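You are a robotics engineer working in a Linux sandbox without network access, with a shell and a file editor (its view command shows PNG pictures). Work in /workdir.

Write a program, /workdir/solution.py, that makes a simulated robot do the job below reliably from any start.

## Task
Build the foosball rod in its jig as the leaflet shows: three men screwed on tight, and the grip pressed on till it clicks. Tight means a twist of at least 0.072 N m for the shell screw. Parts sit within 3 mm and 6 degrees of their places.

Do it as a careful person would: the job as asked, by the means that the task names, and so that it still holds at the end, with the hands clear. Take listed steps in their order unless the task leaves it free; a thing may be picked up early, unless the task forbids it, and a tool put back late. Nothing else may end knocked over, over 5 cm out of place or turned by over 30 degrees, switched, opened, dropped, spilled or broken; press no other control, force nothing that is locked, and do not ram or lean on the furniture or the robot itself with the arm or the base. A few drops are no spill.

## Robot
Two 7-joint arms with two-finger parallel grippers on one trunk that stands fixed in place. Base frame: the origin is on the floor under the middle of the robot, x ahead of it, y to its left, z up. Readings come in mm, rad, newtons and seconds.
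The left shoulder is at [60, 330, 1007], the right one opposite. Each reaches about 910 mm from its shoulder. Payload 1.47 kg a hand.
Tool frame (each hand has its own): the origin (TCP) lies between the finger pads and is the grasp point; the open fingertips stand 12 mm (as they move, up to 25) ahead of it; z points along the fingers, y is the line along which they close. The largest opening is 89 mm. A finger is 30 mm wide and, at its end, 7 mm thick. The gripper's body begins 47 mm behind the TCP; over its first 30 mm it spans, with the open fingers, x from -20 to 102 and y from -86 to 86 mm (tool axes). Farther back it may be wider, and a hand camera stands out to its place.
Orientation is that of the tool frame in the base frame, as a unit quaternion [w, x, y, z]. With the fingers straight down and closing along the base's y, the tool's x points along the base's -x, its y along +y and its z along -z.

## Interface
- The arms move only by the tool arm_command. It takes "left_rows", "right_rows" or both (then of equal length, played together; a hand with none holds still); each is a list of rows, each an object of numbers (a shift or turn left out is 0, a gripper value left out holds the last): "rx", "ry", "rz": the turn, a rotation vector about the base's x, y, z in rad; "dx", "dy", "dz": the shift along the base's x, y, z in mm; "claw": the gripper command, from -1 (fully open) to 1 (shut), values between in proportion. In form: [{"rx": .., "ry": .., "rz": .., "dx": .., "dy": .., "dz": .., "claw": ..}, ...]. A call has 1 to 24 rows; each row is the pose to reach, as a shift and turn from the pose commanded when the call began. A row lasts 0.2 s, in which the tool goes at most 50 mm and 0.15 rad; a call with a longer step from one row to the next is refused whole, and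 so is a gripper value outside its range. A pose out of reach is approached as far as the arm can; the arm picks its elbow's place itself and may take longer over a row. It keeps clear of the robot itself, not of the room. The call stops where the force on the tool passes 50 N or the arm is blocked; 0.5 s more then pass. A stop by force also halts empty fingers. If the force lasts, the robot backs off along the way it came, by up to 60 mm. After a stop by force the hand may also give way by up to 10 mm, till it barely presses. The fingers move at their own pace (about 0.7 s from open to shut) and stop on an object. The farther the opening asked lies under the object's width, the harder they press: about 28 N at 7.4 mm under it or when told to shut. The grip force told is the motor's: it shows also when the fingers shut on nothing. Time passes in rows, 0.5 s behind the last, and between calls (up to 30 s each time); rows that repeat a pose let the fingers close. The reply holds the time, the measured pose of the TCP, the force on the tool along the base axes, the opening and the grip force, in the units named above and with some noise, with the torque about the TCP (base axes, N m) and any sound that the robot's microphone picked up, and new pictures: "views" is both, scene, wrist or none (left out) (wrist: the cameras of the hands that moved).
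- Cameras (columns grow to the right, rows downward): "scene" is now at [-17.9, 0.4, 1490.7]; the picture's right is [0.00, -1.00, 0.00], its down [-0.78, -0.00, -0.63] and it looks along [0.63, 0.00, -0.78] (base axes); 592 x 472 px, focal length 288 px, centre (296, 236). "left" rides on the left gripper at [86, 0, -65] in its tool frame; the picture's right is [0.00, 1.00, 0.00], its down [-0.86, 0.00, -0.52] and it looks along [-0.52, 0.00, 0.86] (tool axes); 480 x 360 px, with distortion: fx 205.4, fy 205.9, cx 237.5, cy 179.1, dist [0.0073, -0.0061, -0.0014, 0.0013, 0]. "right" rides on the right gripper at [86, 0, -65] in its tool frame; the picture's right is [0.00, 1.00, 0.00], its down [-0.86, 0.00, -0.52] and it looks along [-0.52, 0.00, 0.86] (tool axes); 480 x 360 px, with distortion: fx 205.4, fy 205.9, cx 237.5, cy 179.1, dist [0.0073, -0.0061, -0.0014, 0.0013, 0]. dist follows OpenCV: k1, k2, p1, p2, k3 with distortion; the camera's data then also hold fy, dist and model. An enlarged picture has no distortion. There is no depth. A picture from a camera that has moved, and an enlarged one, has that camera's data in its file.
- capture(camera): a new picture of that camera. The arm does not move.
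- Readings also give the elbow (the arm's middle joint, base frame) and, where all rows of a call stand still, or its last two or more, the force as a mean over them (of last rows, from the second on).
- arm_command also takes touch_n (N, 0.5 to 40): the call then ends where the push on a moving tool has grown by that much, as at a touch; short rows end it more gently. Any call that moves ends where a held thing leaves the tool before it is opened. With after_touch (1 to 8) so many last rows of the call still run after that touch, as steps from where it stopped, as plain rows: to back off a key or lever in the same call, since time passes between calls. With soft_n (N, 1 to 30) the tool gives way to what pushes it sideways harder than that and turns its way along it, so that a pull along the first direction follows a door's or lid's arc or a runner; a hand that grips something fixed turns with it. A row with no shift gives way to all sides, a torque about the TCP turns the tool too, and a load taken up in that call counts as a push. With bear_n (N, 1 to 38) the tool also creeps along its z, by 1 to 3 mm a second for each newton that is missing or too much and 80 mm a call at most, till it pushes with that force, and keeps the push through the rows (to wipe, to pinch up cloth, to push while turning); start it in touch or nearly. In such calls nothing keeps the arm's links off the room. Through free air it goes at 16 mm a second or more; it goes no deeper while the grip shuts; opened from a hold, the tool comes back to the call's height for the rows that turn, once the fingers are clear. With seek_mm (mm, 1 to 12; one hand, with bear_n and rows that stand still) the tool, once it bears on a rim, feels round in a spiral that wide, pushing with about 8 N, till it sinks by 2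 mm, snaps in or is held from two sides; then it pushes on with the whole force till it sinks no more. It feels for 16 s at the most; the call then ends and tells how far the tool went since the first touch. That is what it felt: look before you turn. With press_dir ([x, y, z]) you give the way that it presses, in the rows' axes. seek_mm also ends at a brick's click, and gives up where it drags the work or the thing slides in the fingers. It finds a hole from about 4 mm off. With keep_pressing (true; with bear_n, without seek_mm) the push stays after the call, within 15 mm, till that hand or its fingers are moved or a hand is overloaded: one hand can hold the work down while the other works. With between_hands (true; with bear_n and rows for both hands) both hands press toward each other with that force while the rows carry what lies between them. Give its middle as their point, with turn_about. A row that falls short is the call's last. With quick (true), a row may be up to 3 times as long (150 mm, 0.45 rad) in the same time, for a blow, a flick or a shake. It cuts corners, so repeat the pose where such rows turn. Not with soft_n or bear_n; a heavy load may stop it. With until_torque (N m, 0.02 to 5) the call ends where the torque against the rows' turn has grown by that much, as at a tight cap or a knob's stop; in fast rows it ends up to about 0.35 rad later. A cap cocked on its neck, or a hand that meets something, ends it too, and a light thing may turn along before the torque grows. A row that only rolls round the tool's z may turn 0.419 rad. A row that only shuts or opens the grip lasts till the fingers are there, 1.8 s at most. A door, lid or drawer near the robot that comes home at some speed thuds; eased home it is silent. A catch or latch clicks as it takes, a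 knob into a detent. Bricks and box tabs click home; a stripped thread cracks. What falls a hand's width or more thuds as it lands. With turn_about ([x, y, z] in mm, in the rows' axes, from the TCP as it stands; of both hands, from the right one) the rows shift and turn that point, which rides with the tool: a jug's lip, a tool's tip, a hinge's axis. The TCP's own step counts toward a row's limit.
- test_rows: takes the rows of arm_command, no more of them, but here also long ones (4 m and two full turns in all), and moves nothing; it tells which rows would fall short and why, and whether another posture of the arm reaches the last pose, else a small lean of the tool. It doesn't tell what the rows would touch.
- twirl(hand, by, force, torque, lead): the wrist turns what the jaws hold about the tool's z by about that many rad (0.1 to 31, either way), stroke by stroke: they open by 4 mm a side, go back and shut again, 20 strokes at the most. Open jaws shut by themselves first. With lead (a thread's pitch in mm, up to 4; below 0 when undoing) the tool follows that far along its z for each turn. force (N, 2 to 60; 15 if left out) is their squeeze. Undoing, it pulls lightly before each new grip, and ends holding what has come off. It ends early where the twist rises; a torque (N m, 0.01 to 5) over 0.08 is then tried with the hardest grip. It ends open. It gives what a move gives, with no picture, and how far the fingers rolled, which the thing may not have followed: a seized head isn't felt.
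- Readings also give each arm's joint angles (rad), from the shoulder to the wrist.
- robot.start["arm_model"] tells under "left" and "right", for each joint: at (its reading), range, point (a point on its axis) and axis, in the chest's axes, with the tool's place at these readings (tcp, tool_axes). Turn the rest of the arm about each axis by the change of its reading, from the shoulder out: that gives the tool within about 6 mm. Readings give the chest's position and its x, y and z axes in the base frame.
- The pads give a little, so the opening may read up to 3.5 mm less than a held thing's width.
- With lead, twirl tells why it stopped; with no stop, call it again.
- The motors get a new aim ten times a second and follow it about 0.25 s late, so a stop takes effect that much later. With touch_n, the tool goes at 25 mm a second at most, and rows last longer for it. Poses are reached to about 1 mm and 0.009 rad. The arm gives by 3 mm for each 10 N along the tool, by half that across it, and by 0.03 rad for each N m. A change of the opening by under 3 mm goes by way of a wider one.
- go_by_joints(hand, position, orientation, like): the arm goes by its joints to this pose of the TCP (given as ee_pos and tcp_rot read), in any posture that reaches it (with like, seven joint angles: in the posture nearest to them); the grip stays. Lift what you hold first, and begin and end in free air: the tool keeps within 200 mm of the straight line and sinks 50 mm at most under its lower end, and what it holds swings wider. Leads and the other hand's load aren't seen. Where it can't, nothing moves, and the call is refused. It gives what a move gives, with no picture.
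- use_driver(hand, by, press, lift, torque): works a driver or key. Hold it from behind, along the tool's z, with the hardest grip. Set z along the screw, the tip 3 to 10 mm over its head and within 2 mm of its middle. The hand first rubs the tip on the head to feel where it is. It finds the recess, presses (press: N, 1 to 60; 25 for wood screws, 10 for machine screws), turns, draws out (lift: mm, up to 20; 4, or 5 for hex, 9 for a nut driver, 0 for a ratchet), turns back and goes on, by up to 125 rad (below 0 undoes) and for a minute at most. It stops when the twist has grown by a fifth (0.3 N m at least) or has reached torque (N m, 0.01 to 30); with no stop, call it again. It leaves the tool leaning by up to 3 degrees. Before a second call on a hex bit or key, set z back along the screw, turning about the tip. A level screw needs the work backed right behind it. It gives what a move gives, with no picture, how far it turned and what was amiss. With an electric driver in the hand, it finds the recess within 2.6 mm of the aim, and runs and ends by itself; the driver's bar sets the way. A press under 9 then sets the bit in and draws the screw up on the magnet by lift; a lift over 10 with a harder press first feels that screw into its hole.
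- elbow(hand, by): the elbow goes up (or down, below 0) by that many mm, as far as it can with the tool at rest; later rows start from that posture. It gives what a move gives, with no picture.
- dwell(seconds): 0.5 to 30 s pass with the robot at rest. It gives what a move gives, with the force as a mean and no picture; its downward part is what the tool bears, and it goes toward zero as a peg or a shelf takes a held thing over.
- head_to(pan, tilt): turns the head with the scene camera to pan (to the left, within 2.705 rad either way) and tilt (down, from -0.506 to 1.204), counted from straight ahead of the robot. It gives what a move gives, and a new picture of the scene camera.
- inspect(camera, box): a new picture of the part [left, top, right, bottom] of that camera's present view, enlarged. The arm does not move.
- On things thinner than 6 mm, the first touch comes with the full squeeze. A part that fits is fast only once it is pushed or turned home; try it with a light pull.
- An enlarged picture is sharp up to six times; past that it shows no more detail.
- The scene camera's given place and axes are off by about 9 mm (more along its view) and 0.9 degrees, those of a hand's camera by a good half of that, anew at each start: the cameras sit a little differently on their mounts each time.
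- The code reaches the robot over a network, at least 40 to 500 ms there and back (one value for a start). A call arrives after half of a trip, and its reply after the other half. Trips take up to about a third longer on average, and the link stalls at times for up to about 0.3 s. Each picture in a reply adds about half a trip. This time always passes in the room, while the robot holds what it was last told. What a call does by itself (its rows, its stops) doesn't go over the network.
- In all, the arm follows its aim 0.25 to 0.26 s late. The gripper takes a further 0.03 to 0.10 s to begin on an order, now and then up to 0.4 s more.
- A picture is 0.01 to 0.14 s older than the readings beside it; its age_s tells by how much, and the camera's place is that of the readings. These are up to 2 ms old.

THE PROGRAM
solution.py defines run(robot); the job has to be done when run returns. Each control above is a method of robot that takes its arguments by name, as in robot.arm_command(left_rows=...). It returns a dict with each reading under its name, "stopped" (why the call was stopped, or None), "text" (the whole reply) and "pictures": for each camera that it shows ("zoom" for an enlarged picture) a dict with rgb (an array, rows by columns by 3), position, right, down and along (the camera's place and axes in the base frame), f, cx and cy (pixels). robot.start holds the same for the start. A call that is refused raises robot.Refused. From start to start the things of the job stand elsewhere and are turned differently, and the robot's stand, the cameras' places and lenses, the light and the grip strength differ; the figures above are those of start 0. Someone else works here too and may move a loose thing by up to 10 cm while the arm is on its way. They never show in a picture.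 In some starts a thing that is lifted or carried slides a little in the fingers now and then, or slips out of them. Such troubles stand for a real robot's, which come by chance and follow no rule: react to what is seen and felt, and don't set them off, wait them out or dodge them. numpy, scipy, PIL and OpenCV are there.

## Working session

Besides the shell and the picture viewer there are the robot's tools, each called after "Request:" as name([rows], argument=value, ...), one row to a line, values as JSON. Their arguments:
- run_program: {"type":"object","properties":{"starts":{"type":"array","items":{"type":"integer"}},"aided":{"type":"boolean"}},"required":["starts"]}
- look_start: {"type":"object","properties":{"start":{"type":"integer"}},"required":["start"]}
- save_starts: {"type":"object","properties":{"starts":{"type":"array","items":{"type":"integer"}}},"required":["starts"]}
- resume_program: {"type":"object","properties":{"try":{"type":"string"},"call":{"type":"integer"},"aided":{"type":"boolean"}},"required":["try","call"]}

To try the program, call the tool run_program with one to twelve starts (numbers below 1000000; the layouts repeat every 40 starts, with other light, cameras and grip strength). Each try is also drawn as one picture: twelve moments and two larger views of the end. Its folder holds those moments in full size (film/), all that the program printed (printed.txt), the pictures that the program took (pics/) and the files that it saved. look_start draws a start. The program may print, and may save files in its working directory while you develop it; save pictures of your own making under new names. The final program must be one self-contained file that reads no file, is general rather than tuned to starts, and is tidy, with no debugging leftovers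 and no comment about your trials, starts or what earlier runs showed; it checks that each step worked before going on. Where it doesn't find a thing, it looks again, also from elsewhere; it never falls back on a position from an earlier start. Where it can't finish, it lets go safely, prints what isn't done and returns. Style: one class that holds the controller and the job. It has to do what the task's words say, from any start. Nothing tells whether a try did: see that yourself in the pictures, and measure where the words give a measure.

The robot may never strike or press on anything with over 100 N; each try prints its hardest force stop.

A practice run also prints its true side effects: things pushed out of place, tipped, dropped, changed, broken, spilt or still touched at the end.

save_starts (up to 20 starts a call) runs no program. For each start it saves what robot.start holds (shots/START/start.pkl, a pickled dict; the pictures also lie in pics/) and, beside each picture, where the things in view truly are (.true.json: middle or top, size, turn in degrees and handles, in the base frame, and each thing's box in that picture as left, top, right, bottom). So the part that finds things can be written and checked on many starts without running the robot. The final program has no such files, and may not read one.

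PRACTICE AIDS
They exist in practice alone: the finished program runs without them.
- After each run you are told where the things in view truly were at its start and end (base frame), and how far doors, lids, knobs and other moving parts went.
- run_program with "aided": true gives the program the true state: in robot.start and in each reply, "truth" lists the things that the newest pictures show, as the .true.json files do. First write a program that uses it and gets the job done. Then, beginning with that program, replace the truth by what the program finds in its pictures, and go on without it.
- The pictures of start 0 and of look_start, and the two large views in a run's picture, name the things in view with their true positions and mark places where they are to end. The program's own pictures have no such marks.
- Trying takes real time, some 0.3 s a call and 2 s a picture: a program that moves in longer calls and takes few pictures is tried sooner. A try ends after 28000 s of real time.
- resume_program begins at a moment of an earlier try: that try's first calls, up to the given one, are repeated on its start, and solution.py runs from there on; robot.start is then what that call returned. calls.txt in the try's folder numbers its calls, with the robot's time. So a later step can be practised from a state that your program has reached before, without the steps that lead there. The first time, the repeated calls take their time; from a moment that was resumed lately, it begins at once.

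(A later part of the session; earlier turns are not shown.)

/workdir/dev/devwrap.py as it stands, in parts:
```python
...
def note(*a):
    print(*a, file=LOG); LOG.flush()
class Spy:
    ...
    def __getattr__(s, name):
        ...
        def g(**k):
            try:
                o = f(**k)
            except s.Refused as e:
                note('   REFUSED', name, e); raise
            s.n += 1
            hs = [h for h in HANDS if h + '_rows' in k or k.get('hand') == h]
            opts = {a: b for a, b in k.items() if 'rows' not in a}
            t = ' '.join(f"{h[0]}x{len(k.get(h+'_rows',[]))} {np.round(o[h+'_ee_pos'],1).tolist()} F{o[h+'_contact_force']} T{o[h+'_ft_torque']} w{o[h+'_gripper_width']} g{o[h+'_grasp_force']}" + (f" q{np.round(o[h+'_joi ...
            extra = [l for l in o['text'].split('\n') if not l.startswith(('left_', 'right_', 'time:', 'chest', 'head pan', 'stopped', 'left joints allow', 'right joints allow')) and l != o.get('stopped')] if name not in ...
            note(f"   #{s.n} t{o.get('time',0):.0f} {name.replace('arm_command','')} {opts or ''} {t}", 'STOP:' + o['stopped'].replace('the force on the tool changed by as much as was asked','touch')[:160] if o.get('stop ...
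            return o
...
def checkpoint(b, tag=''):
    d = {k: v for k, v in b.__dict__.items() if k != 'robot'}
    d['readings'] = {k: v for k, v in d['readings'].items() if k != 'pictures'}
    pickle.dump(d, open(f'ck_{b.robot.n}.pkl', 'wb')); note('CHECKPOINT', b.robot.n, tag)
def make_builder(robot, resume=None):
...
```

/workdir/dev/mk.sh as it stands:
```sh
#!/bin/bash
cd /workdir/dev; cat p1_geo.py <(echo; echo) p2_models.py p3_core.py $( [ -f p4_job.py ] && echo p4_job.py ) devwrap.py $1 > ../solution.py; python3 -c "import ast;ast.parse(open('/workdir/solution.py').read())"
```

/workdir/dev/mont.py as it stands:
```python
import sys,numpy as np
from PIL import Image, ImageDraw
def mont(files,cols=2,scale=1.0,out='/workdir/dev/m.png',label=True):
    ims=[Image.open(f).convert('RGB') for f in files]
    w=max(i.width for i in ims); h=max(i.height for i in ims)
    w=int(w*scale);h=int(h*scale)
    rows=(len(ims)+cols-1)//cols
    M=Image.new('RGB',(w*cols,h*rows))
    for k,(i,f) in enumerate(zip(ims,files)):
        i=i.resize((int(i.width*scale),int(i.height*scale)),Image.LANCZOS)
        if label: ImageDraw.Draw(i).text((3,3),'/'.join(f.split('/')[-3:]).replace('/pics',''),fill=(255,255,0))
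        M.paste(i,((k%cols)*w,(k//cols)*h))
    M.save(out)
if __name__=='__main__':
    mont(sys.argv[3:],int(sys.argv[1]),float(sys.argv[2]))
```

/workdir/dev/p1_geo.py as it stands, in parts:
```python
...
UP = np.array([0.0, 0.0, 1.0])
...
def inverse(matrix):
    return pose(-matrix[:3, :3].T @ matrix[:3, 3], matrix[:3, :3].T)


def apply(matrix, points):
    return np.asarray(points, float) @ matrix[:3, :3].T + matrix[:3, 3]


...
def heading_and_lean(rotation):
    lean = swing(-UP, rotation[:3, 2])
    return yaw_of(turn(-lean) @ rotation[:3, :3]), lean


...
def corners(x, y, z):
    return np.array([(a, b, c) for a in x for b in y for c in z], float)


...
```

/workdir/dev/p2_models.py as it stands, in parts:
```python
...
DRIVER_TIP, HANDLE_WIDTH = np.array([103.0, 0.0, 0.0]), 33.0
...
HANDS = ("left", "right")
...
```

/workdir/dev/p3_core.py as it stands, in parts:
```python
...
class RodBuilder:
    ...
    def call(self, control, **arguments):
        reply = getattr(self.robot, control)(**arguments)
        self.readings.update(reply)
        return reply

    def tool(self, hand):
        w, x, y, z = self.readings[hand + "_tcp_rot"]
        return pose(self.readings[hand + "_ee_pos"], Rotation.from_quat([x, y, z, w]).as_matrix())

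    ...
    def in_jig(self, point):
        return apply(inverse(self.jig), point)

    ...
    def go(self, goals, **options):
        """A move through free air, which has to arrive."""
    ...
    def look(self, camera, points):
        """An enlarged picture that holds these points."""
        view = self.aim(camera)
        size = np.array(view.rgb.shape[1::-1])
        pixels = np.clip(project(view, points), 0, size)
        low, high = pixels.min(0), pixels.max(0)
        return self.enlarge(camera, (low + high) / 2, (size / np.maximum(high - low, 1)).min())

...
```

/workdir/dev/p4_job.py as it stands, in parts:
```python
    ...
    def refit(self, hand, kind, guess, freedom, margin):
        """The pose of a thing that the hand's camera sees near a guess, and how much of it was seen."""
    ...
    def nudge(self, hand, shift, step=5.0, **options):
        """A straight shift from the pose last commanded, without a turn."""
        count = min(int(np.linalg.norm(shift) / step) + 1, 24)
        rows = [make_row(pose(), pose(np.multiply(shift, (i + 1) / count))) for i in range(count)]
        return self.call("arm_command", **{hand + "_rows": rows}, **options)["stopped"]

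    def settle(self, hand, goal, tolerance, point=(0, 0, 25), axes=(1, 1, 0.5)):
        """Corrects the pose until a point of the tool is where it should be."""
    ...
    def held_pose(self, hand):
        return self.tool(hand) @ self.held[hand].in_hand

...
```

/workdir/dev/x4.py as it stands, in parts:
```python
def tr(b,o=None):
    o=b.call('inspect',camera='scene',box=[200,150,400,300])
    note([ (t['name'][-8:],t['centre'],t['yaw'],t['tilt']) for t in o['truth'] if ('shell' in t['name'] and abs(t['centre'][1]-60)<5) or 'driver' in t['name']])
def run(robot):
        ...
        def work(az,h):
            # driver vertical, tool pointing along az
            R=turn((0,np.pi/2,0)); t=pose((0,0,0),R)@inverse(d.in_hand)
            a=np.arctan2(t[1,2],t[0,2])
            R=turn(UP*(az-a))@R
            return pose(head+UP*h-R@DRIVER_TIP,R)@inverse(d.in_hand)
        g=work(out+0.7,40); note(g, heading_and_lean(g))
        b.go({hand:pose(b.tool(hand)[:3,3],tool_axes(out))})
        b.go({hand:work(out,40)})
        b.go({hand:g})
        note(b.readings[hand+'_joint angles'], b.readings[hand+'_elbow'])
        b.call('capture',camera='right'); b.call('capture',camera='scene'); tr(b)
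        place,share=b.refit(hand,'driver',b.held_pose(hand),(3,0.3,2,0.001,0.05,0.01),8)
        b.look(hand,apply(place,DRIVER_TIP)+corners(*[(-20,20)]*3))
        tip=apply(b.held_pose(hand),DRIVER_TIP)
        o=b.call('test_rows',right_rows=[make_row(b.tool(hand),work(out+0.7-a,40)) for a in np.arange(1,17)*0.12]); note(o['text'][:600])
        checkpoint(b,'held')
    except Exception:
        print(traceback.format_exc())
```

```bash
cd /workdir; P=runs/020_start2; cat $P/printed.txt; cut -c1-330 $P/log.txt | tail -22;  python3 dev/mont.py 3 1 $(ls $P/pics/*.png | tail -5) $(ls $P/fit*.png | tail -1)
```

```text
Traceback (most recent call last):
  File "solution.py", line 1379, in run
    o=b.call('test_rows',right_rows=[make_row(b.tool(hand),work(out+0.7-a,40)) for a in np.arange(1,17)*0.12]); note(o['text'][:600])
  File "solution.py", line 798, in call
    reply = getattr(self.robot, control)(**arguments)
  File "solution.py", line 1319, in g
    t = ' '.join(f"{h[0]}x{len(k.get(h+'_rows',[]))} {np.round(o[h+'_ee_pos'],1).tolist()} F{o[h+'_contact_force']} T{o[h+'_ft_torque']} w{o[h+'_gripper_width']} g{o[h+'_grasp_force']}" + (f" q{np.round(o[h+'_joint angles'],2).tolist()}" if len(k.get(h+'_rows',[]))>5 else '') for h in hs)
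  File "solution.py", line 1319, in <genexpr>
    t = ' '.join(f"{h[0]}x{len(k.get(h+'_rows',[]))} {np.round(o[h+'_ee_pos'],1).tolist()} F{o[h+'_contact_force']} T{o[h+'_ft_torque']} w{o[h+'_gripper_width']} g{o[h+'_grasp_force']}" + (f" q{np.round(o[h+'_joint angles'],2).tolist()}" if len(k.get(h+'_rows',[]))>5 else '') for h in hs)
                                                               ~^^^^^^^^^^^^^
KeyError: 'right_ee_pos'

   #344 t680   rx2 [486.4, -268.0, 769.3] F[0.3, -1.2, 0.1] T[0.01, 0.03, 0.02] w49.5 g0.1  
   #345 t680   rx2 [487.5, -266.8, 769.3] F[-0.7, 0.6, 0.0] T[-0.01, 0.02, 0.02] w49.5 g0.1  
   #346 t682   rx1 [487.3, -266.9, 769.3] F[0.1, -1.1, -0.4] T[-0.01, -0.04, -0.02] w33.7 g27.9  
   #347 t683   rx3 [487.7, -266.6, 793.3] F[-0.3, -0.4, -0.5] T[-0.08, 0.01, 0.0] w33.7 g28.1  
   #348 t0 inspect {'camera': 'scene', 'box': [200, 150, 400, 300]}   
[('nt shell', [626.0, 61.0, 777.0], -91.0, 0), ('ck shell', [626.0, 60.0, 767.0], -91.0, 0), ('ll screw', [624.0, 60.0, 775.0], -102.0, 0), ('ewdriver', [482.0, -205.0, 779.0], 95.0, 1)]
   #349 t685   rx7 [486.8, -265.8, 981.8] F[-0.3, 0.4, -1.7] T[-0.04, -0.01, -0.01] w33.7 g27.8 q[-0.16, -0.14, 0.2, 2.15, 0.25, 1.14, 1.43]  
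[[  0.07   0.97   0.25 620.56]
 [  0.26  -0.26   0.93  48.26]
 [  0.96   0.    -0.27 991.83]
 [  0.     0.     0.     1.  ]] (np.float64(1.3054944865319837), array([ 1.26, -0.34,  0.  ]))
   #350 t689   rx17 [487.9, -266.5, 982.9] F[0.4, -0.5, -0.3] T[-0.01, -0.02, 0.01] w33.7 g27.4 q[-0.01, -0.13, 0.15, 2.13, 0.02, 1.14, -0.47]  
   #351 t693   rx14 [612.1, 51.7, 991.9] F[-0.2, -0.5, -1.7] T[0.03, -0.03, 0.05] w33.7 g28.5 q[1.03, 0.31, -0.44, 1.93, 3.05, 0.38, -2.93]  
   #352 t696   rx11 [622.2, 49.0, 991.9] F[0.1, -0.2, -0.3] T[-0.05, 0.03, -0.03] w33.7 g27.8 q[0.61, 0.42, -0.28, 1.85, 1.83, 0.99, -2.21]  
[0.613, 0.415, -0.279, 1.848, 1.829, 0.991, -2.21] [202.9, -247.5, 1255.7]
   #353 t0 capture {'camera': 'right'}   
   #354 t0 capture {'camera': 'scene'}   
   #355 t0 inspect {'camera': 'scene', 'box': [200, 150, 400, 300]}   
[('nt shell', [626.0, 61.0, 777.0], -91.0, 0), ('ck shell', [626.0, 60.0, 767.0], -91.0, 0), ('ll screw', [624.0, 60.0, 775.0], -102.0, 0), ('ewdriver', [625.0, 58.0, 929.0], -100.0, 86)]
   #356 t0 inspect {'camera': 'right', 'box': [113.0, 162.0, 324.0, 320.0]}   
FIT driver share 0.90 moved [ 0.03 -0.13 -1.29] [ 0.   -9.26  3.97] in jig [-17.01 192.11 172.87]
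   #357 t0 inspect {'camera': 'right', 'box': [188.0, 278.0, 268.0, 338.0]}   
```

View /workdir/dev/m.png

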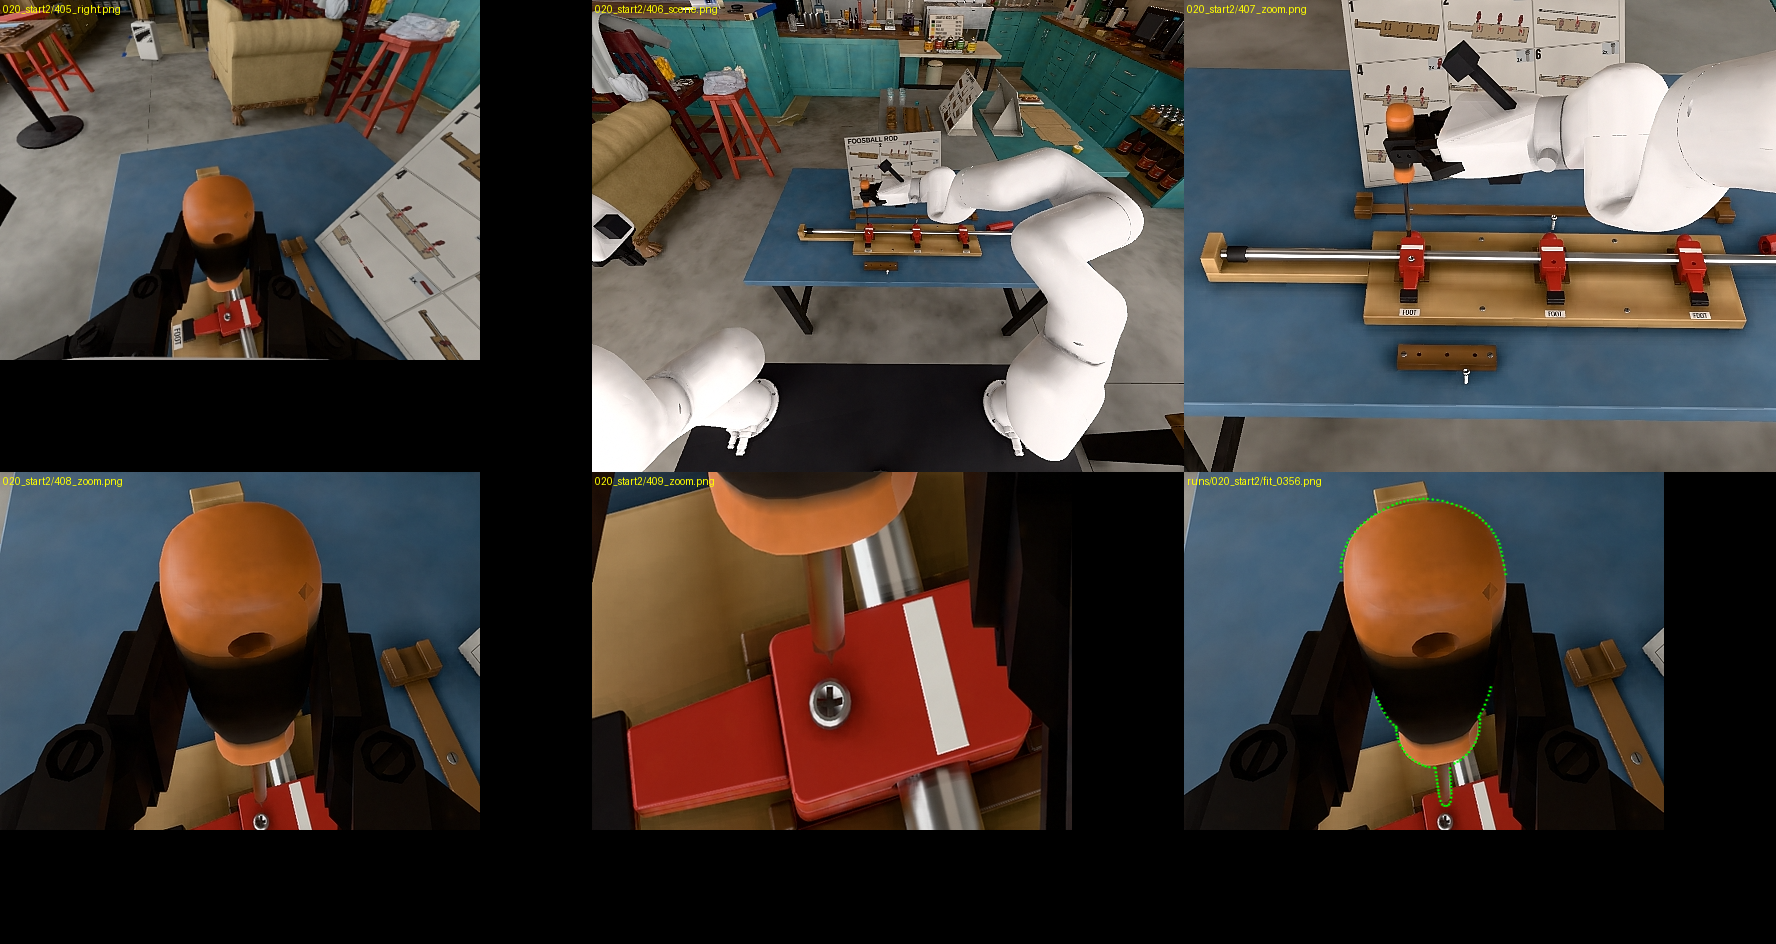

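```bash
cd /workdir/dev; python3 - <<'EOF'
s=open('devwrap.py').read()
s=s.replace("hs = [h for h in HANDS if h + '_rows' in k or k.get('hand') == h]","hs = [h for h in HANDS if (h + '_rows' in k or k.get('hand') == h) and h + '_ee_pos' in o]")
open('devwrap.py','w').write(s)
s=open('x4.py').read()
a=s.index("        b.call('capture',camera='right'); b.call"); b=s.index("    except Exception")
s=s[:a]+"""        b.go({hand:work(out+1.05,20)})
        place,share=b.refit(hand,'driver',b.held_pose(hand),(3,0.3,2,0.001,0.05,0.01),8)
        d.in_hand=inverse(b.tool(hand))@place
        b.go({hand:work(out+1.05,4)})
        b.settle(hand,work(out+1.05,3),0.4,apply(d.in_hand,DRIVER_TIP))
        b.look(hand,head+corners(*[(-20,20)]*3))
        b.nudge(hand,-UP*10,step=1,touch_n=3)
        note('tip',b.in_jig(apply(b.held_pose(hand),DRIVER_TIP)))
        b.look(hand,head+corners(*[(-20,20)]*3)); b.look('scene',head+corners(*[(-20,20)]*3))
        checkpoint(b,'touch')
        for i in range(10):
            tip=apply(b.held_pose(hand),DRIVER_TIP)
            b.call('arm_command',right_rows=[dict(rz=-0.02*(k+1)) for k in range(6)],bear_n=8,press_dir=[0,0,-1],turn_about=(tip-b.tool(hand)[:3,3]).tolist(),until_torque=0.1)
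            note('tip',b.in_jig(apply(b.held_pose(hand),DRIVER_TIP)), 'az', heading_and_lean(b.tool(hand))[0]); tr(b)
"""+s[b:]
open('x4.py','w').write(s)
EOF
./mk.sh x4.py
```

```text
(no output)
```

Request:
resume_program(try="015_start2", call=336, aided=true)

```text
start 2: the program ran to its end; ended at 720 s after 45 calls; force stops 0; side effects: fr driver is still touched; picture: runs/021_start2/film.png
truly, at the start (base frame, mm): foosball man back shell middle [520.0, 176.0, 749.0], turned -88.0 degrees; foosball man front shell middle [498.0, -425.0, 746.0], turned 111.0 degrees; foosball man back shell middle [525.0, 234.0, 749.0], turned -90.0 degrees; foosball man front shell middle [517.0, -523.0, 746.0], turned 95.0 degrees; foosball man back shell middle [520.0, 333.0, 749.0], turned 165.0 degrees; foosball man front shell middle [544.0, -645.0, 746.0], turned -108.0 degrees; spare foosball rod middle [764.0, -130.0, 760.0], turned -180.0 degrees; shell screw middle [452.0, -46.0, 753.0], turned -68.0 degrees; shell screw middle [462.0, -14.0, 753.0], turned 54.0 degrees; shell screw middle [727.0, -141.0, 753.0], turned 114.0 degrees; rod grip middle [696.0, -493.0, 756.0], turned -6.0 degrees; cross screwdriver middle [482.0, -206.0, 755.0], turned 94.0 degrees
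truly, at the end (base frame, mm): foosball man back shell middle [626.0, -320.0, 767.0], turned -90.0 degrees; foosball man front shell middle [626.0, -130.0, 777.0], turned -90.0 degrees; foosball man back shell middle [626.0, -130.0, 767.0], turned -90.0 degrees; foosball man front shell middle [625.0, 61.0, 777.0], turned -91.0 degrees; foosball man back shell middle [625.0, 60.0, 767.0], turned -91.0 degrees; foosball man front shell middle [626.0, -319.0, 777.0], turned -91.0 degrees; spare foosball rod middle [643.0, -130.0, 771.0], turned -180.0 degrees; shell screw middle [624.0, 60.0, 775.0], turned -110.0 degrees; shell screw middle [462.0, -14.0, 753.0], turned 54.0 degrees; rod grip middle [696.0, -493.0, 756.0], turned -6.0 degrees; cross screwdriver middle [623.0, 58.0, 887.0], turned -120.0 degrees; leaflet middle [940.0, -46.0, 873.0], turned -80.0 degrees
```

```bash
cd /workdir; P=runs/021_start2; cat $P/printed.txt; sed -n '/#352/,$p' $P/log.txt | grep -v inspect | sed "s/{'bear_n[^}]*}//" | cut -c1-400;  ls $P/pics
```

```text
   #352 t696   rx11 [622.2, 49.0, 991.9] F[0.1, -0.2, -0.3] T[-0.05, 0.03, -0.03] w33.7 g27.8 q[0.61, 0.42, -0.28, 1.85, 1.83, 0.99, -2.21]  
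[0.613, 0.415, -0.279, 1.848, 1.829, 0.991, -2.21] [202.9, -247.5, 1255.7]
   #353 t698   rx6 [625.7, 48.7, 972.2] F[0.1, -0.5, -0.5] T[-0.01, -0.01, 0.01] w33.7 g28.2 q[0.48, 0.65, -0.28, 1.54, 1.57, 1.38, -2.14]  
FIT driver share 0.93 moved [-0.47 -0.06 -0.96] [-0.   -7.56  2.53] in jig [-18.36 191.53 153.59]
   #355 t699   rx1 [624.0, 46.9, 955.9] F[0.4, -0.1, -1.1] T[0.03, 0.04, 0.01] w33.7 g27.6  
   #356 t700   rx2 [625.0, 45.8, 953.4] F[-0.1, -0.3, -0.3] T[0.01, -0.04, 0.0] w33.7 g27.9  
   #357 t701   rx2 [625.1, 47.0, 954.3] F[0.0, 0.2, -0.7] T[-0.06, -0.03, -0.04] w33.7 g28.0  
   #359 t703  {'touch_n': 3} rx11 [624.8, 46.1, 950.5] F[-0.3, 0.7, -0.1] T[0.05, -0.03, -0.01] w33.7 g28.1 q[0.48, 0.69, -0.3, 1.56, 1.61, 1.39, -2.2] STOP:stopped in row 8 (right hand): touch; the commanded pose now lies on the row's line, as far along as the tool got 
tip [-18.29 190.09  29.08]
CHECKPOINT 361 touch
   #362 t706   rx6 [622.8, 47.6, 950.5] F[-0.7, -1.8, 6.9] T[-0.17, -0.11, -0.07] w33.7 g28.3 q[0.52, 0.6, -0.29, 1.69, 1.7, 1.26, -2.23]  
tip [-18.23 190.9   29.03] az 1.5351494780864445
[('nt shell', [626.0, 61.0, 777.0], -91.0, 0), ('ck shell', [626.0, 60.0, 767.0], -91.0, 0), ('ll screw', [624.0, 60.0, 775.0], -102.0, 0), ('ewdriver', [624.0, 57.0, 888.0], -85.0, 86)]
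   #364 t708   rx6 [622.7, 48.2, 950.5] F[0.6, 1.3, 6.7] T[0.2, -0.1, 0.01] w33.7 g27.9 q[0.56, 0.54, -0.28, 1.79, 1.79, 1.14, -2.26]  
tip [-17.78 191.58  29.04] az 1.4120598803287587
[('nt shell', [626.0, 61.0, 777.0], -91.0, 0), ('ck shell', [626.0, 60.0, 767.0], -91.0, 0), ('ll screw', [624.0, 60.0, 775.0], -102.0, 0), ('ewdriver', [624.0, 57.0, 888.0], -97.0, 86)]
   #366 t710   rx6 [620.6, 47.9, 950.1] F[-0.5, -0.4, 7.2] T[0.02, -0.08, -0.03] w33.7 g28.0 q[0.6, 0.48, -0.26, 1.87, 1.91, 1.02, -2.32]  
tip [-17.59 191.68  28.73] az 1.3001432971122964
[('nt shell', [626.0, 61.0, 777.0], -91.0, 0), ('ck shell', [626.0, 60.0, 767.0], -91.0, 0), ('ll screw', [624.0, 60.0, 775.0], -102.0, 0), ('ewdriver', [624.0, 57.0, 888.0], -101.0, 86)]
   #368 t711   rx6 [618.7, 48.0, 949.6] F[1.1, -0.3, 5.4] T[0.04, -0.14, 0.05] w33.7 g28.1 q[0.63, 0.43, -0.24, 1.94, 2.07, 0.9, -2.39]  
tip [-17.18 191.88  28.32] az 1.1724939747475096
[('nt shell', [626.0, 61.0, 777.0], -91.0, 0), ('ck shell', [626.0, 60.0, 767.0], -91.0, 0), ('ll screw', [624.0, 60.0, 775.0], -102.0, 0), ('ewdriver', [623.0, 57.0, 887.0], -107.0, 86)]
   #370 t714   rx6 [617.2, 50.0, 949.3] F[-0.6, -0.8, 1.2] T[-0.02, -0.02, -0.01] w33.7 g28.1 q[0.67, 0.4, -0.23, 1.97, 2.21, 0.79, -2.46] STOP:stopped in row 6 (right hand): the torque grew by the amount asked; the commanded pose is now the measured one 
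tip [-17.2 191.6  27.9] az 1.0730468321762003
[('nt shell', [625.0, 61.0, 777.0], -91.0, 0), ('ck shell', [625.0, 60.0, 767.0], -91.0, 0), ('ll screw', [624.0, 60.0, 775.0], -103.0, 0), ('ewdriver', [623.0, 58.0, 887.0], -112.0, 86)]
   #372 t715   rx6 [617.5, 49.7, 949.3] F[0.3, 0.0, 0.6] T[-0.01, 0.01, 0.04] w33.7 g27.8 q[0.68, 0.4, -0.23, 1.97, 2.23, 0.78, -2.46] STOP:stopped in row 3 (right hand): the torque grew by the amount asked; the commanded pose is now the measured one 
tip [-17.24 191.56  27.91] az 1.0526962380983467
[('nt shell', [625.0, 61.0, 777.0], -91.0, 0), ('ck shell', [625.0, 60.0, 767.0], -91.0, 0), ('ll screw', [624.0, 60.0, 775.0], -104.0, 0), ('ewdriver', [623.0, 58.0, 887.0], -114.0, 86)]
   #374 t716   rx6 [617.5, 49.9, 949.3] F[0.1, -0.7, 0.2] T[-0.01, -0.04, 0.0] w33.7 g28.6 q[0.69, 0.39, -0.23, 1.98, 2.27, 0.75, -2.49] STOP:stopped in row 3 (right hand): the torque grew by the amount asked; the commanded pose is now the measured one 
tip [-17.12 191.61  27.9 ] az 1.023266685550852
[('nt shell', [625.0, 61.0, 777.0], -91.0, 0), ('ck shell', [625.0, 60.0, 767.0], -91.0, 0), ('ll screw', [624.0, 60.0, 775.0], -105.0, 0), ('ewdriver', [623.0, 58.0, 887.0], -117.0, 86)]
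   #376 t717   rx6 [617.2, 50.4, 949.3] F[-0.1, 0.2, 0.1] T[-0.02, 0.01, 0.02] w33.7 g27.8 q[0.7, 0.39, -0.22, 1.98, 2.31, 0.72, -2.51] STOP:stopped in row 3 (right hand): the torque grew by the amount asked; the commanded pose is now the measured one 
tip [-17.11 191.8   27.89] az 1.002922618408015
[('nt shell', [625.0, 61.0, 777.0], -91.0, 0), ('ck shell', [625.0, 60.0, 767.0], -91.0, 0), ('ll screw', [624.0, 60.0, 775.0], -107.0, 0), ('ewdriver', [623.0, 58.0, 887.0], -118.0, 86)]
   #378 t719   rx6 [616.8, 50.7, 949.4] F[0.1, 1.0, 0.3] T[0.0, 0.0, 0.0] w33.7 g27.9 q[0.71, 0.38, -0.22, 1.98, 2.35, 0.7, -2.53] STOP:stopped in row 3 (right hand): the torque grew by the amount asked; the commanded pose is now the measured one 
tip [-16.95 191.48  27.98] az 0.9791730328440283
[('nt shell', [625.0, 61.0, 777.0], -91.0, 0), ('ck shell', [625.0, 60.0, 767.0], -91.0, 0), ('ll screw', [624.0, 60.0, 775.0], -108.0, 0), ('ewdriver', [623.0, 58.0, 887.0], -118.0, 86)]
   #380 t720   rx6 [616.8, 51.0, 949.4] F[-0.3, -0.4, 1.2] T[-0.08, -0.04, -0.01] w33.7 g28.2 q[0.72, 0.38, -0.22, 1.98, 2.39, 0.68, -2.55] STOP:stopped in row 3 (right hand): the torque grew by the amount asked; the commanded pose is now the measured one 
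tip [-16.68 191.53  27.98] az 0.9543815979543202
[('nt shell', [625.0, 61.0, 777.0], -91.0, 0), ('ck shell', [625.0, 60.0, 767.0], -91.0, 0), ('ll screw', [624.0, 60.0, 775.0], -110.0, 0), ('ewdriver', [623.0, 58.0, 887.0], -119.0, 86)]
388_right.json
388_right.png
392_zoom.json
392_zoom.png
400_zoom.json
400_zoom.png
406_zoom.json
406_zoom.png
410_zoom.json
410_zoom.png
412_zoom.json
412_zoom.png
413_zoom.json
413_zoom.png
416_zoom.json
416_zoom.png
418_zoom.json
418_zoom.png
420_zoom.json
420_zoom.png
422_zoom.json
422_zoom.png
424_zoom.json
424_zoom.png
426_zoom.json
426_zoom.png
428_zoom.json
428_zoom.png
430_zoom.json
430_zoom.png
432_zoom.json
432_zoom.png
434_zoom.json
434_zoom.png
```

```bash
cd /workdir/dev; cat > x5.py <<'EOF'
def tr(b):
    o=b.robot.r.inspect(camera='scene',box=[200,150,400,300]); b.robot.n+=1
    return [ t['yaw'] for t in o['truth'] if (t['name']=='shell screw' and abs(t['centre'][1]-60)<5)]
def run(robot):
    b = make_builder(robot, ('021', 361)); b.robot.n=369
    try:
        hand='right'
        b.call('dwell',seconds=0.5)
        for i in range(40):
            tip=apply(b.held_pose(hand),DRIVER_TIP)
            o=b.robot.r.arm_command(right_rows=[dict(rz=-0.01*(k+1)) for k in range(2)],bear_n=10,press_dir=[0,0,-1],keep_pressing=True,turn_about=(tip-b.tool(hand)[:3,3]).tolist()); b.readings.update(o)
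            ts=[o['right_ft_torque'][2]]+[b.robot.r.dwell(seconds=0.5)['right_ft_torque'][2] for k in range(3)]
            extra = [l for l in o['text'].split('\n') if not l.startswith(('left_', 'right_', 'time:', 'chest', 'head pan', 'stopped'))]
            note(i,b.in_jig(apply(b.held_pose(hand),DRIVER_TIP)), 'az %.1f'%np.degrees(heading_and_lean(b.tool(hand))[0]), tr(b), o['right_contact_force'], ts, o['stopped'], extra)
    except Exception:
        print(traceback.format_exc())
EOF
./mk.sh x5.py
```

```text
(no output)
```

Request:
resume_program(try="021_start2", call=369, aided=true)

```text
start 2: the program ran to its end; ended at 891 s after 201 calls; force stops 0; side effects: fr driver is still touched; picture: runs/022_start2/film.png
truly, at the start (base frame, mm): foosball man back shell middle [520.0, 176.0, 749.0], turned -88.0 degrees; foosball man front shell middle [498.0, -425.0, 746.0], turned 111.0 degrees; foosball man back shell middle [525.0, 234.0, 749.0], turned -90.0 degrees; foosball man front shell middle [517.0, -523.0, 746.0], turned 95.0 degrees; foosball man back shell middle [520.0, 333.0, 749.0], turned 165.0 degrees; foosball man front shell middle [544.0, -645.0, 746.0], turned -108.0 degrees; spare foosball rod middle [764.0, -130.0, 760.0], turned -180.0 degrees; shell screw middle [452.0, -46.0, 753.0], turned -68.0 degrees; shell screw middle [462.0, -14.0, 753.0], turned 54.0 degrees; shell screw middle [727.0, -141.0, 753.0], turned 114.0 degrees; rod grip middle [696.0, -493.0, 756.0], turned -6.0 degrees; cross screwdriver middle [482.0, -206.0, 755.0], turned 94.0 degrees
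truly, at the end (base frame, mm): foosball man back shell middle [625.0, -320.0, 767.0], turned -90.0 degrees; foosball man front shell middle [626.0, -130.0, 777.0], turned -90.0 degrees; foosball man back shell middle [626.0, -130.0, 767.0], turned -90.0 degrees; foosball man front shell middle [625.0, 61.0, 777.0], turned -92.0 degrees; foosball man back shell middle [625.0, 60.0, 767.0], turned -91.0 degrees; foosball man front shell middle [625.0, -319.0, 777.0], turned -91.0 degrees; spare foosball rod middle [643.0, -130.0, 771.0], turned -180.0 degrees; shell screw middle [624.0, 60.0, 775.0], turned -142.0 degrees; shell screw middle [727.0, -141.0, 753.0], turned 114.0 degrees; rod grip middle [696.0, -493.0, 756.0], turned -6.0 degrees; cross screwdriver middle [620.0, 60.0, 887.0], turned -145.0 degrees; leaflet middle [940.0, -46.0, 873.0], turned -80.0 degrees
```

```bash
cd /workdir; P=runs/022_start2; cat $P/printed.txt; cut -c1-250 $P/log.txt
```

```text
   #370 t713 dwell {'seconds': 0.5}   
0 [-17.11 192.16  28.11] az 66.1 [-102.0] [-0.3, -0.7, 8.1] [-0.01, -0.01, -0.01, 0.05] None ["right joints allow a turn about the tool's z of: [5.585, -0.698]"]
1 [-16.95 192.09  28.15] az 64.9 [-102.0] [0.7, -0.5, 9.3] [0.03, 0.01, 0.01, 0.05] None ["right joints allow a turn about the tool's z of: [5.585, -0.698]"]
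2 [-17.11 192.04  27.73] az 63.9 [-102.0] [-0.3, -1.0, 8.8] [-0.01, -0.02, 0.02, 0.01] None ["right joints allow a turn about the tool's z of: [5.585, -0.698]"]
3 [-16.62 192.08  28.04] az 62.9 [-102.0] [0.0, -0.5, 9.5] [0.02, 0.03, 0.01, -0.01] None ["right joints allow a turn about the tool's z of: [5.585, -0.698]"]
4 [-16.64 191.91  27.93] az 61.7 [-102.0] [-0.1, -2.3, 9.3] [0.05, 0.08, 0.04, 0.04] None ["right joints allow a turn about the tool's z of: [6.283, -0.698]"]
5 [-16.69 192.65  27.85] az 60.5 [-103.0] [-0.6, -1.7, 9.2] [0.1, 0.09, 0.12, 0.09] None ["right joints allow a turn about the tool's z of: [6.283, -0.698]"]
6 [-16.45 192.51  27.87] az 59.6 [-104.0] [-0.4, -1.8, 7.6] [0.15, 0.1, 0.14, 0.1] None ["right joints allow a turn about the tool's z of: [6.283, -0.698]"]
7 [-16.6  192.67  27.81] az 58.3 [-105.0] [1.3, -0.7, 9.2] [0.12, 0.18, 0.11, 0.14] None ["right joints allow a turn about the tool's z of: [6.283, -0.524]"]
8 [-16.3  193.2   27.83] az 57.3 [-106.0] [0.8, -1.2, 10.0] [0.08, 0.11, 0.09, 0.08] None ["right joints allow a turn about the tool's z of: [6.283, -0.524]"]
9 [-16.37 193.23  27.85] az 55.9 [-108.0] [1.8, -1.3, 8.9] [0.2, 0.16, 0.15, 0.13] None ["right joints allow a turn about the tool's z of: [6.283, -0.524]"]
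10 [-16.41 193.13  27.79] az 55.0 [-109.0] [0.2, -0.7, 8.9] [0.16, 0.13, 0.12, 0.07] None ["right joints allow a turn about the tool's z of: [6.283, -0.524]"]
11 [-16.07 193.39  27.81] az 53.8 [-110.0] [0.4, -1.0, 10.4] [0.13, 0.11, 0.09, 0.11] None ["right joints allow a turn about the tool's z of: [6.283, -0.524]"]
12 [-16.04 193.14  27.86] az 53.0 [-111.0] [-0.6, -1.9, 9.1] [0.16, 0.13, 0.09, 0.18] None ["right joints allow a turn about the tool's z of: [6.283, -0.524]"]
13 [-16.07 193.26  27.94] az 51.6 [-112.0] [0.1, -1.3, 9.4] [0.16, 0.12, 0.08, 0.14] None ["right joints allow a turn about the tool's z of: [6.283, -0.524]"]
14 [-15.97 193.05  27.8 ] az 50.5 [-113.0] [-1.0, -1.1, 10.3] [0.17, 0.18, 0.13, 0.15] None ["right joints allow a turn about the tool's z of: [6.283, -0.524]"]
15 [-16.2  193.28  27.91] az 49.6 [-114.0] [0.4, -2.0, 9.2] [0.1, 0.13, 0.15, 0.18] None ["right joints allow a turn about the tool's z of: [6.283, -1.92]"]
16 [-16.19 193.23  27.89] az 48.2 [-116.0] [1.0, -0.8, 9.4] [0.13, 0.13, 0.12, 0.16] None ["right joints allow a turn about the tool's z of: [6.283, -1.92]"]
17 [-16.04 193.12  27.88] az 47.2 [-117.0] [0.7, -1.2, 8.6] [0.19, 0.16, 0.14, 0.15] None ["right joints allow a turn about the tool's z of: [6.283, -1.92]"]
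18 [-16.24 193.17  27.86] az 45.8 [-118.0] [1.1, -1.0, 9.4] [0.15, 0.18, 0.14, 0.13] None ["right joints allow a turn about the tool's z of: [6.283, -1.92]"]
19 [-15.75 193.18  28.07] az 44.5 [-119.0] [-0.2, -0.2, 8.6] [0.21, 0.15, 0.15, 0.15] None ["right joints allow a turn about the tool's z of: [6.283, -1.92]"]
20 [-15.72 193.26  28.06] az 43.6 [-120.0] [2.2, -1.0, 8.8] [0.1, 0.18, 0.15, 0.19] None ["right joints allow a turn about the tool's z of: [6.283, -1.92]"]
21 [-15.5  193.12  27.76] az 42.3 [-121.0] [0.4, 0.1, 9.4] [0.2, 0.14, 0.14, 0.14] None ["right joints allow a turn about the tool's z of: [6.283, -1.92]"]
22 [-15.94 193.21  27.76] az 41.1 [-122.0] [1.4, -1.5, 9.4] [0.16, 0.16, 0.11, 0.14] None ["right joints allow a turn about the tool's z of: [6.283, -1.92]"]
23 [-15.57 193.3   27.87] az 39.9 [-124.0] [0.8, -1.0, 9.8] [0.18, 0.13, 0.14, 0.12] None ["right joints allow a turn about the tool's z of: [6.283, -1.92]"]
24 [-15.71 192.97  27.84] az 38.8 [-125.0] [0.9, -1.8, 8.8] [0.17, 0.2, 0.17, 0.13] None ["right joints allow a turn about the tool's z of: [6.283, -2.094]"]
25 [-15.81 192.82  27.75] az 37.7 [-126.0] [0.5, -1.7, 9.6] [0.19, 0.18, 0.09, 0.15] None ["right joints allow a turn about the tool's z of: [6.109, -2.094]"]
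26 [-15.75 193.2   27.74] az 36.6 [-127.0] [1.1, -1.8, 10.1] [0.2, 0.18, 0.16, 0.16] None ["right joints allow a turn about the tool's z of: [5.934, -2.094]"]
27 [-15.71 193.04  27.76] az 35.3 [-128.0] [0.1, -1.5, 8.5] [0.21, 0.19, 0.19, 0.17] None ["right joints allow a turn about the tool's z of: [5.934, -2.094]"]
28 [-15.83 192.73  27.71] az 34.4 [-129.0] [1.5, -0.4, 10.3] [0.22, 0.21, 0.15, 0.16] None ["right joints allow a turn about the tool's z of: [5.76, -2.094]"]
29 [-15.92 192.9   27.65] az 33.0 [-131.0] [0.4, -1.8, 9.2] [0.15, 0.16, 0.16, 0.15] None ["right joints allow a turn about the tool's z of: [5.585, -2.094]"]
30 [-16.39 192.8   27.54] az 31.8 [-132.0] [1.7, -1.4, 9.5] [0.22, 0.17, 0.2, 0.19] None ["right joints allow a turn about the tool's z of: [5.585, -2.094]"]
31 [-16.48 192.56  27.81] az 30.8 [-133.0] [0.5, -0.6, 7.9] [0.25, 0.22, 0.19, 0.13] None ["right joints allow a turn about the tool's z of: [5.411, -2.094]"]
32 [-16.75 192.75  27.58] az 29.3 [-134.0] [1.9, -1.2, 9.9] [0.19, 0.2, 0.16, 0.15] None ["right joints allow a turn about the tool's z of: [5.411, -2.269]"]
33 [-16.83 192.82  27.51] az 28.6 [-135.0] [0.7, -0.3, 8.7] [0.19, 0.2, 0.18, 0.15] None ["right joints allow a turn about the tool's z of: [5.236, -2.269]"]
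34 [-17.11 192.81  27.92] az 27.7 [-136.0] [-0.9, -1.6, 9.2] [0.23, 0.19, 0.21, 0.2] None ["right joints allow a turn about the tool's z of: [5.236, -2.269]"]
35 [-17.   192.36  27.76] az 26.5 [-137.0] [0.1, -1.0, 11.1] [0.21, 0.25, 0.17, 0.2] None ["right joints allow a turn about the tool's z of: [5.236, -2.269]"]
36 [-17.17 192.37  27.69] az 24.8 [-139.0] [0.6, 0.2, 8.1] [0.18, 0.21, 0.2, 0.2] None ["right joints allow a turn about the tool's z of: [5.061, -2.269]"]
37 [-16.79 192.37  27.6 ] az 24.2 [-140.0] [-0.1, -0.3, 9.6] [0.2, 0.16, 0.17, 0.21] None ["right joints allow a turn about the tool's z of: [5.061, -2.269]"]
38 [-16.61 192.36  27.64] az 22.9 [-141.0] [-0.7, -1.7, 10.1] [0.19, 0.18, 0.22, 0.15] None ["right joints allow a turn about the tool's z of: [5.061, -2.443]"]
39 [-16.28 192.31  27.68] az 21.6 [-142.0] [1.1, -1.0, 9.2] [0.22, 0.14, 0.18, 0.17] None ["right joints allow a turn about the tool's z of: [5.061, -2.443]"]
```

```bash
cd /workdir; cat > solution.py <<'EOF'
import numpy as np
def run(robot):
    robot.arm_command(left_rows=[dict(claw=1)],right_rows=[dict(claw=1)])
    o=[robot.dwell(seconds=0.5) for i in range(6)]
    open('g.txt','w').write(str([round(np.mean([r[h+'_grasp_force'] for r in o]),1) for h in ('left','right')])+' '+str([round(np.std([r[h+'_ft_torque'][2] for r in o]),3) for h in ('left','right')])+'\n')
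EOF
```

```text
(no output)
```

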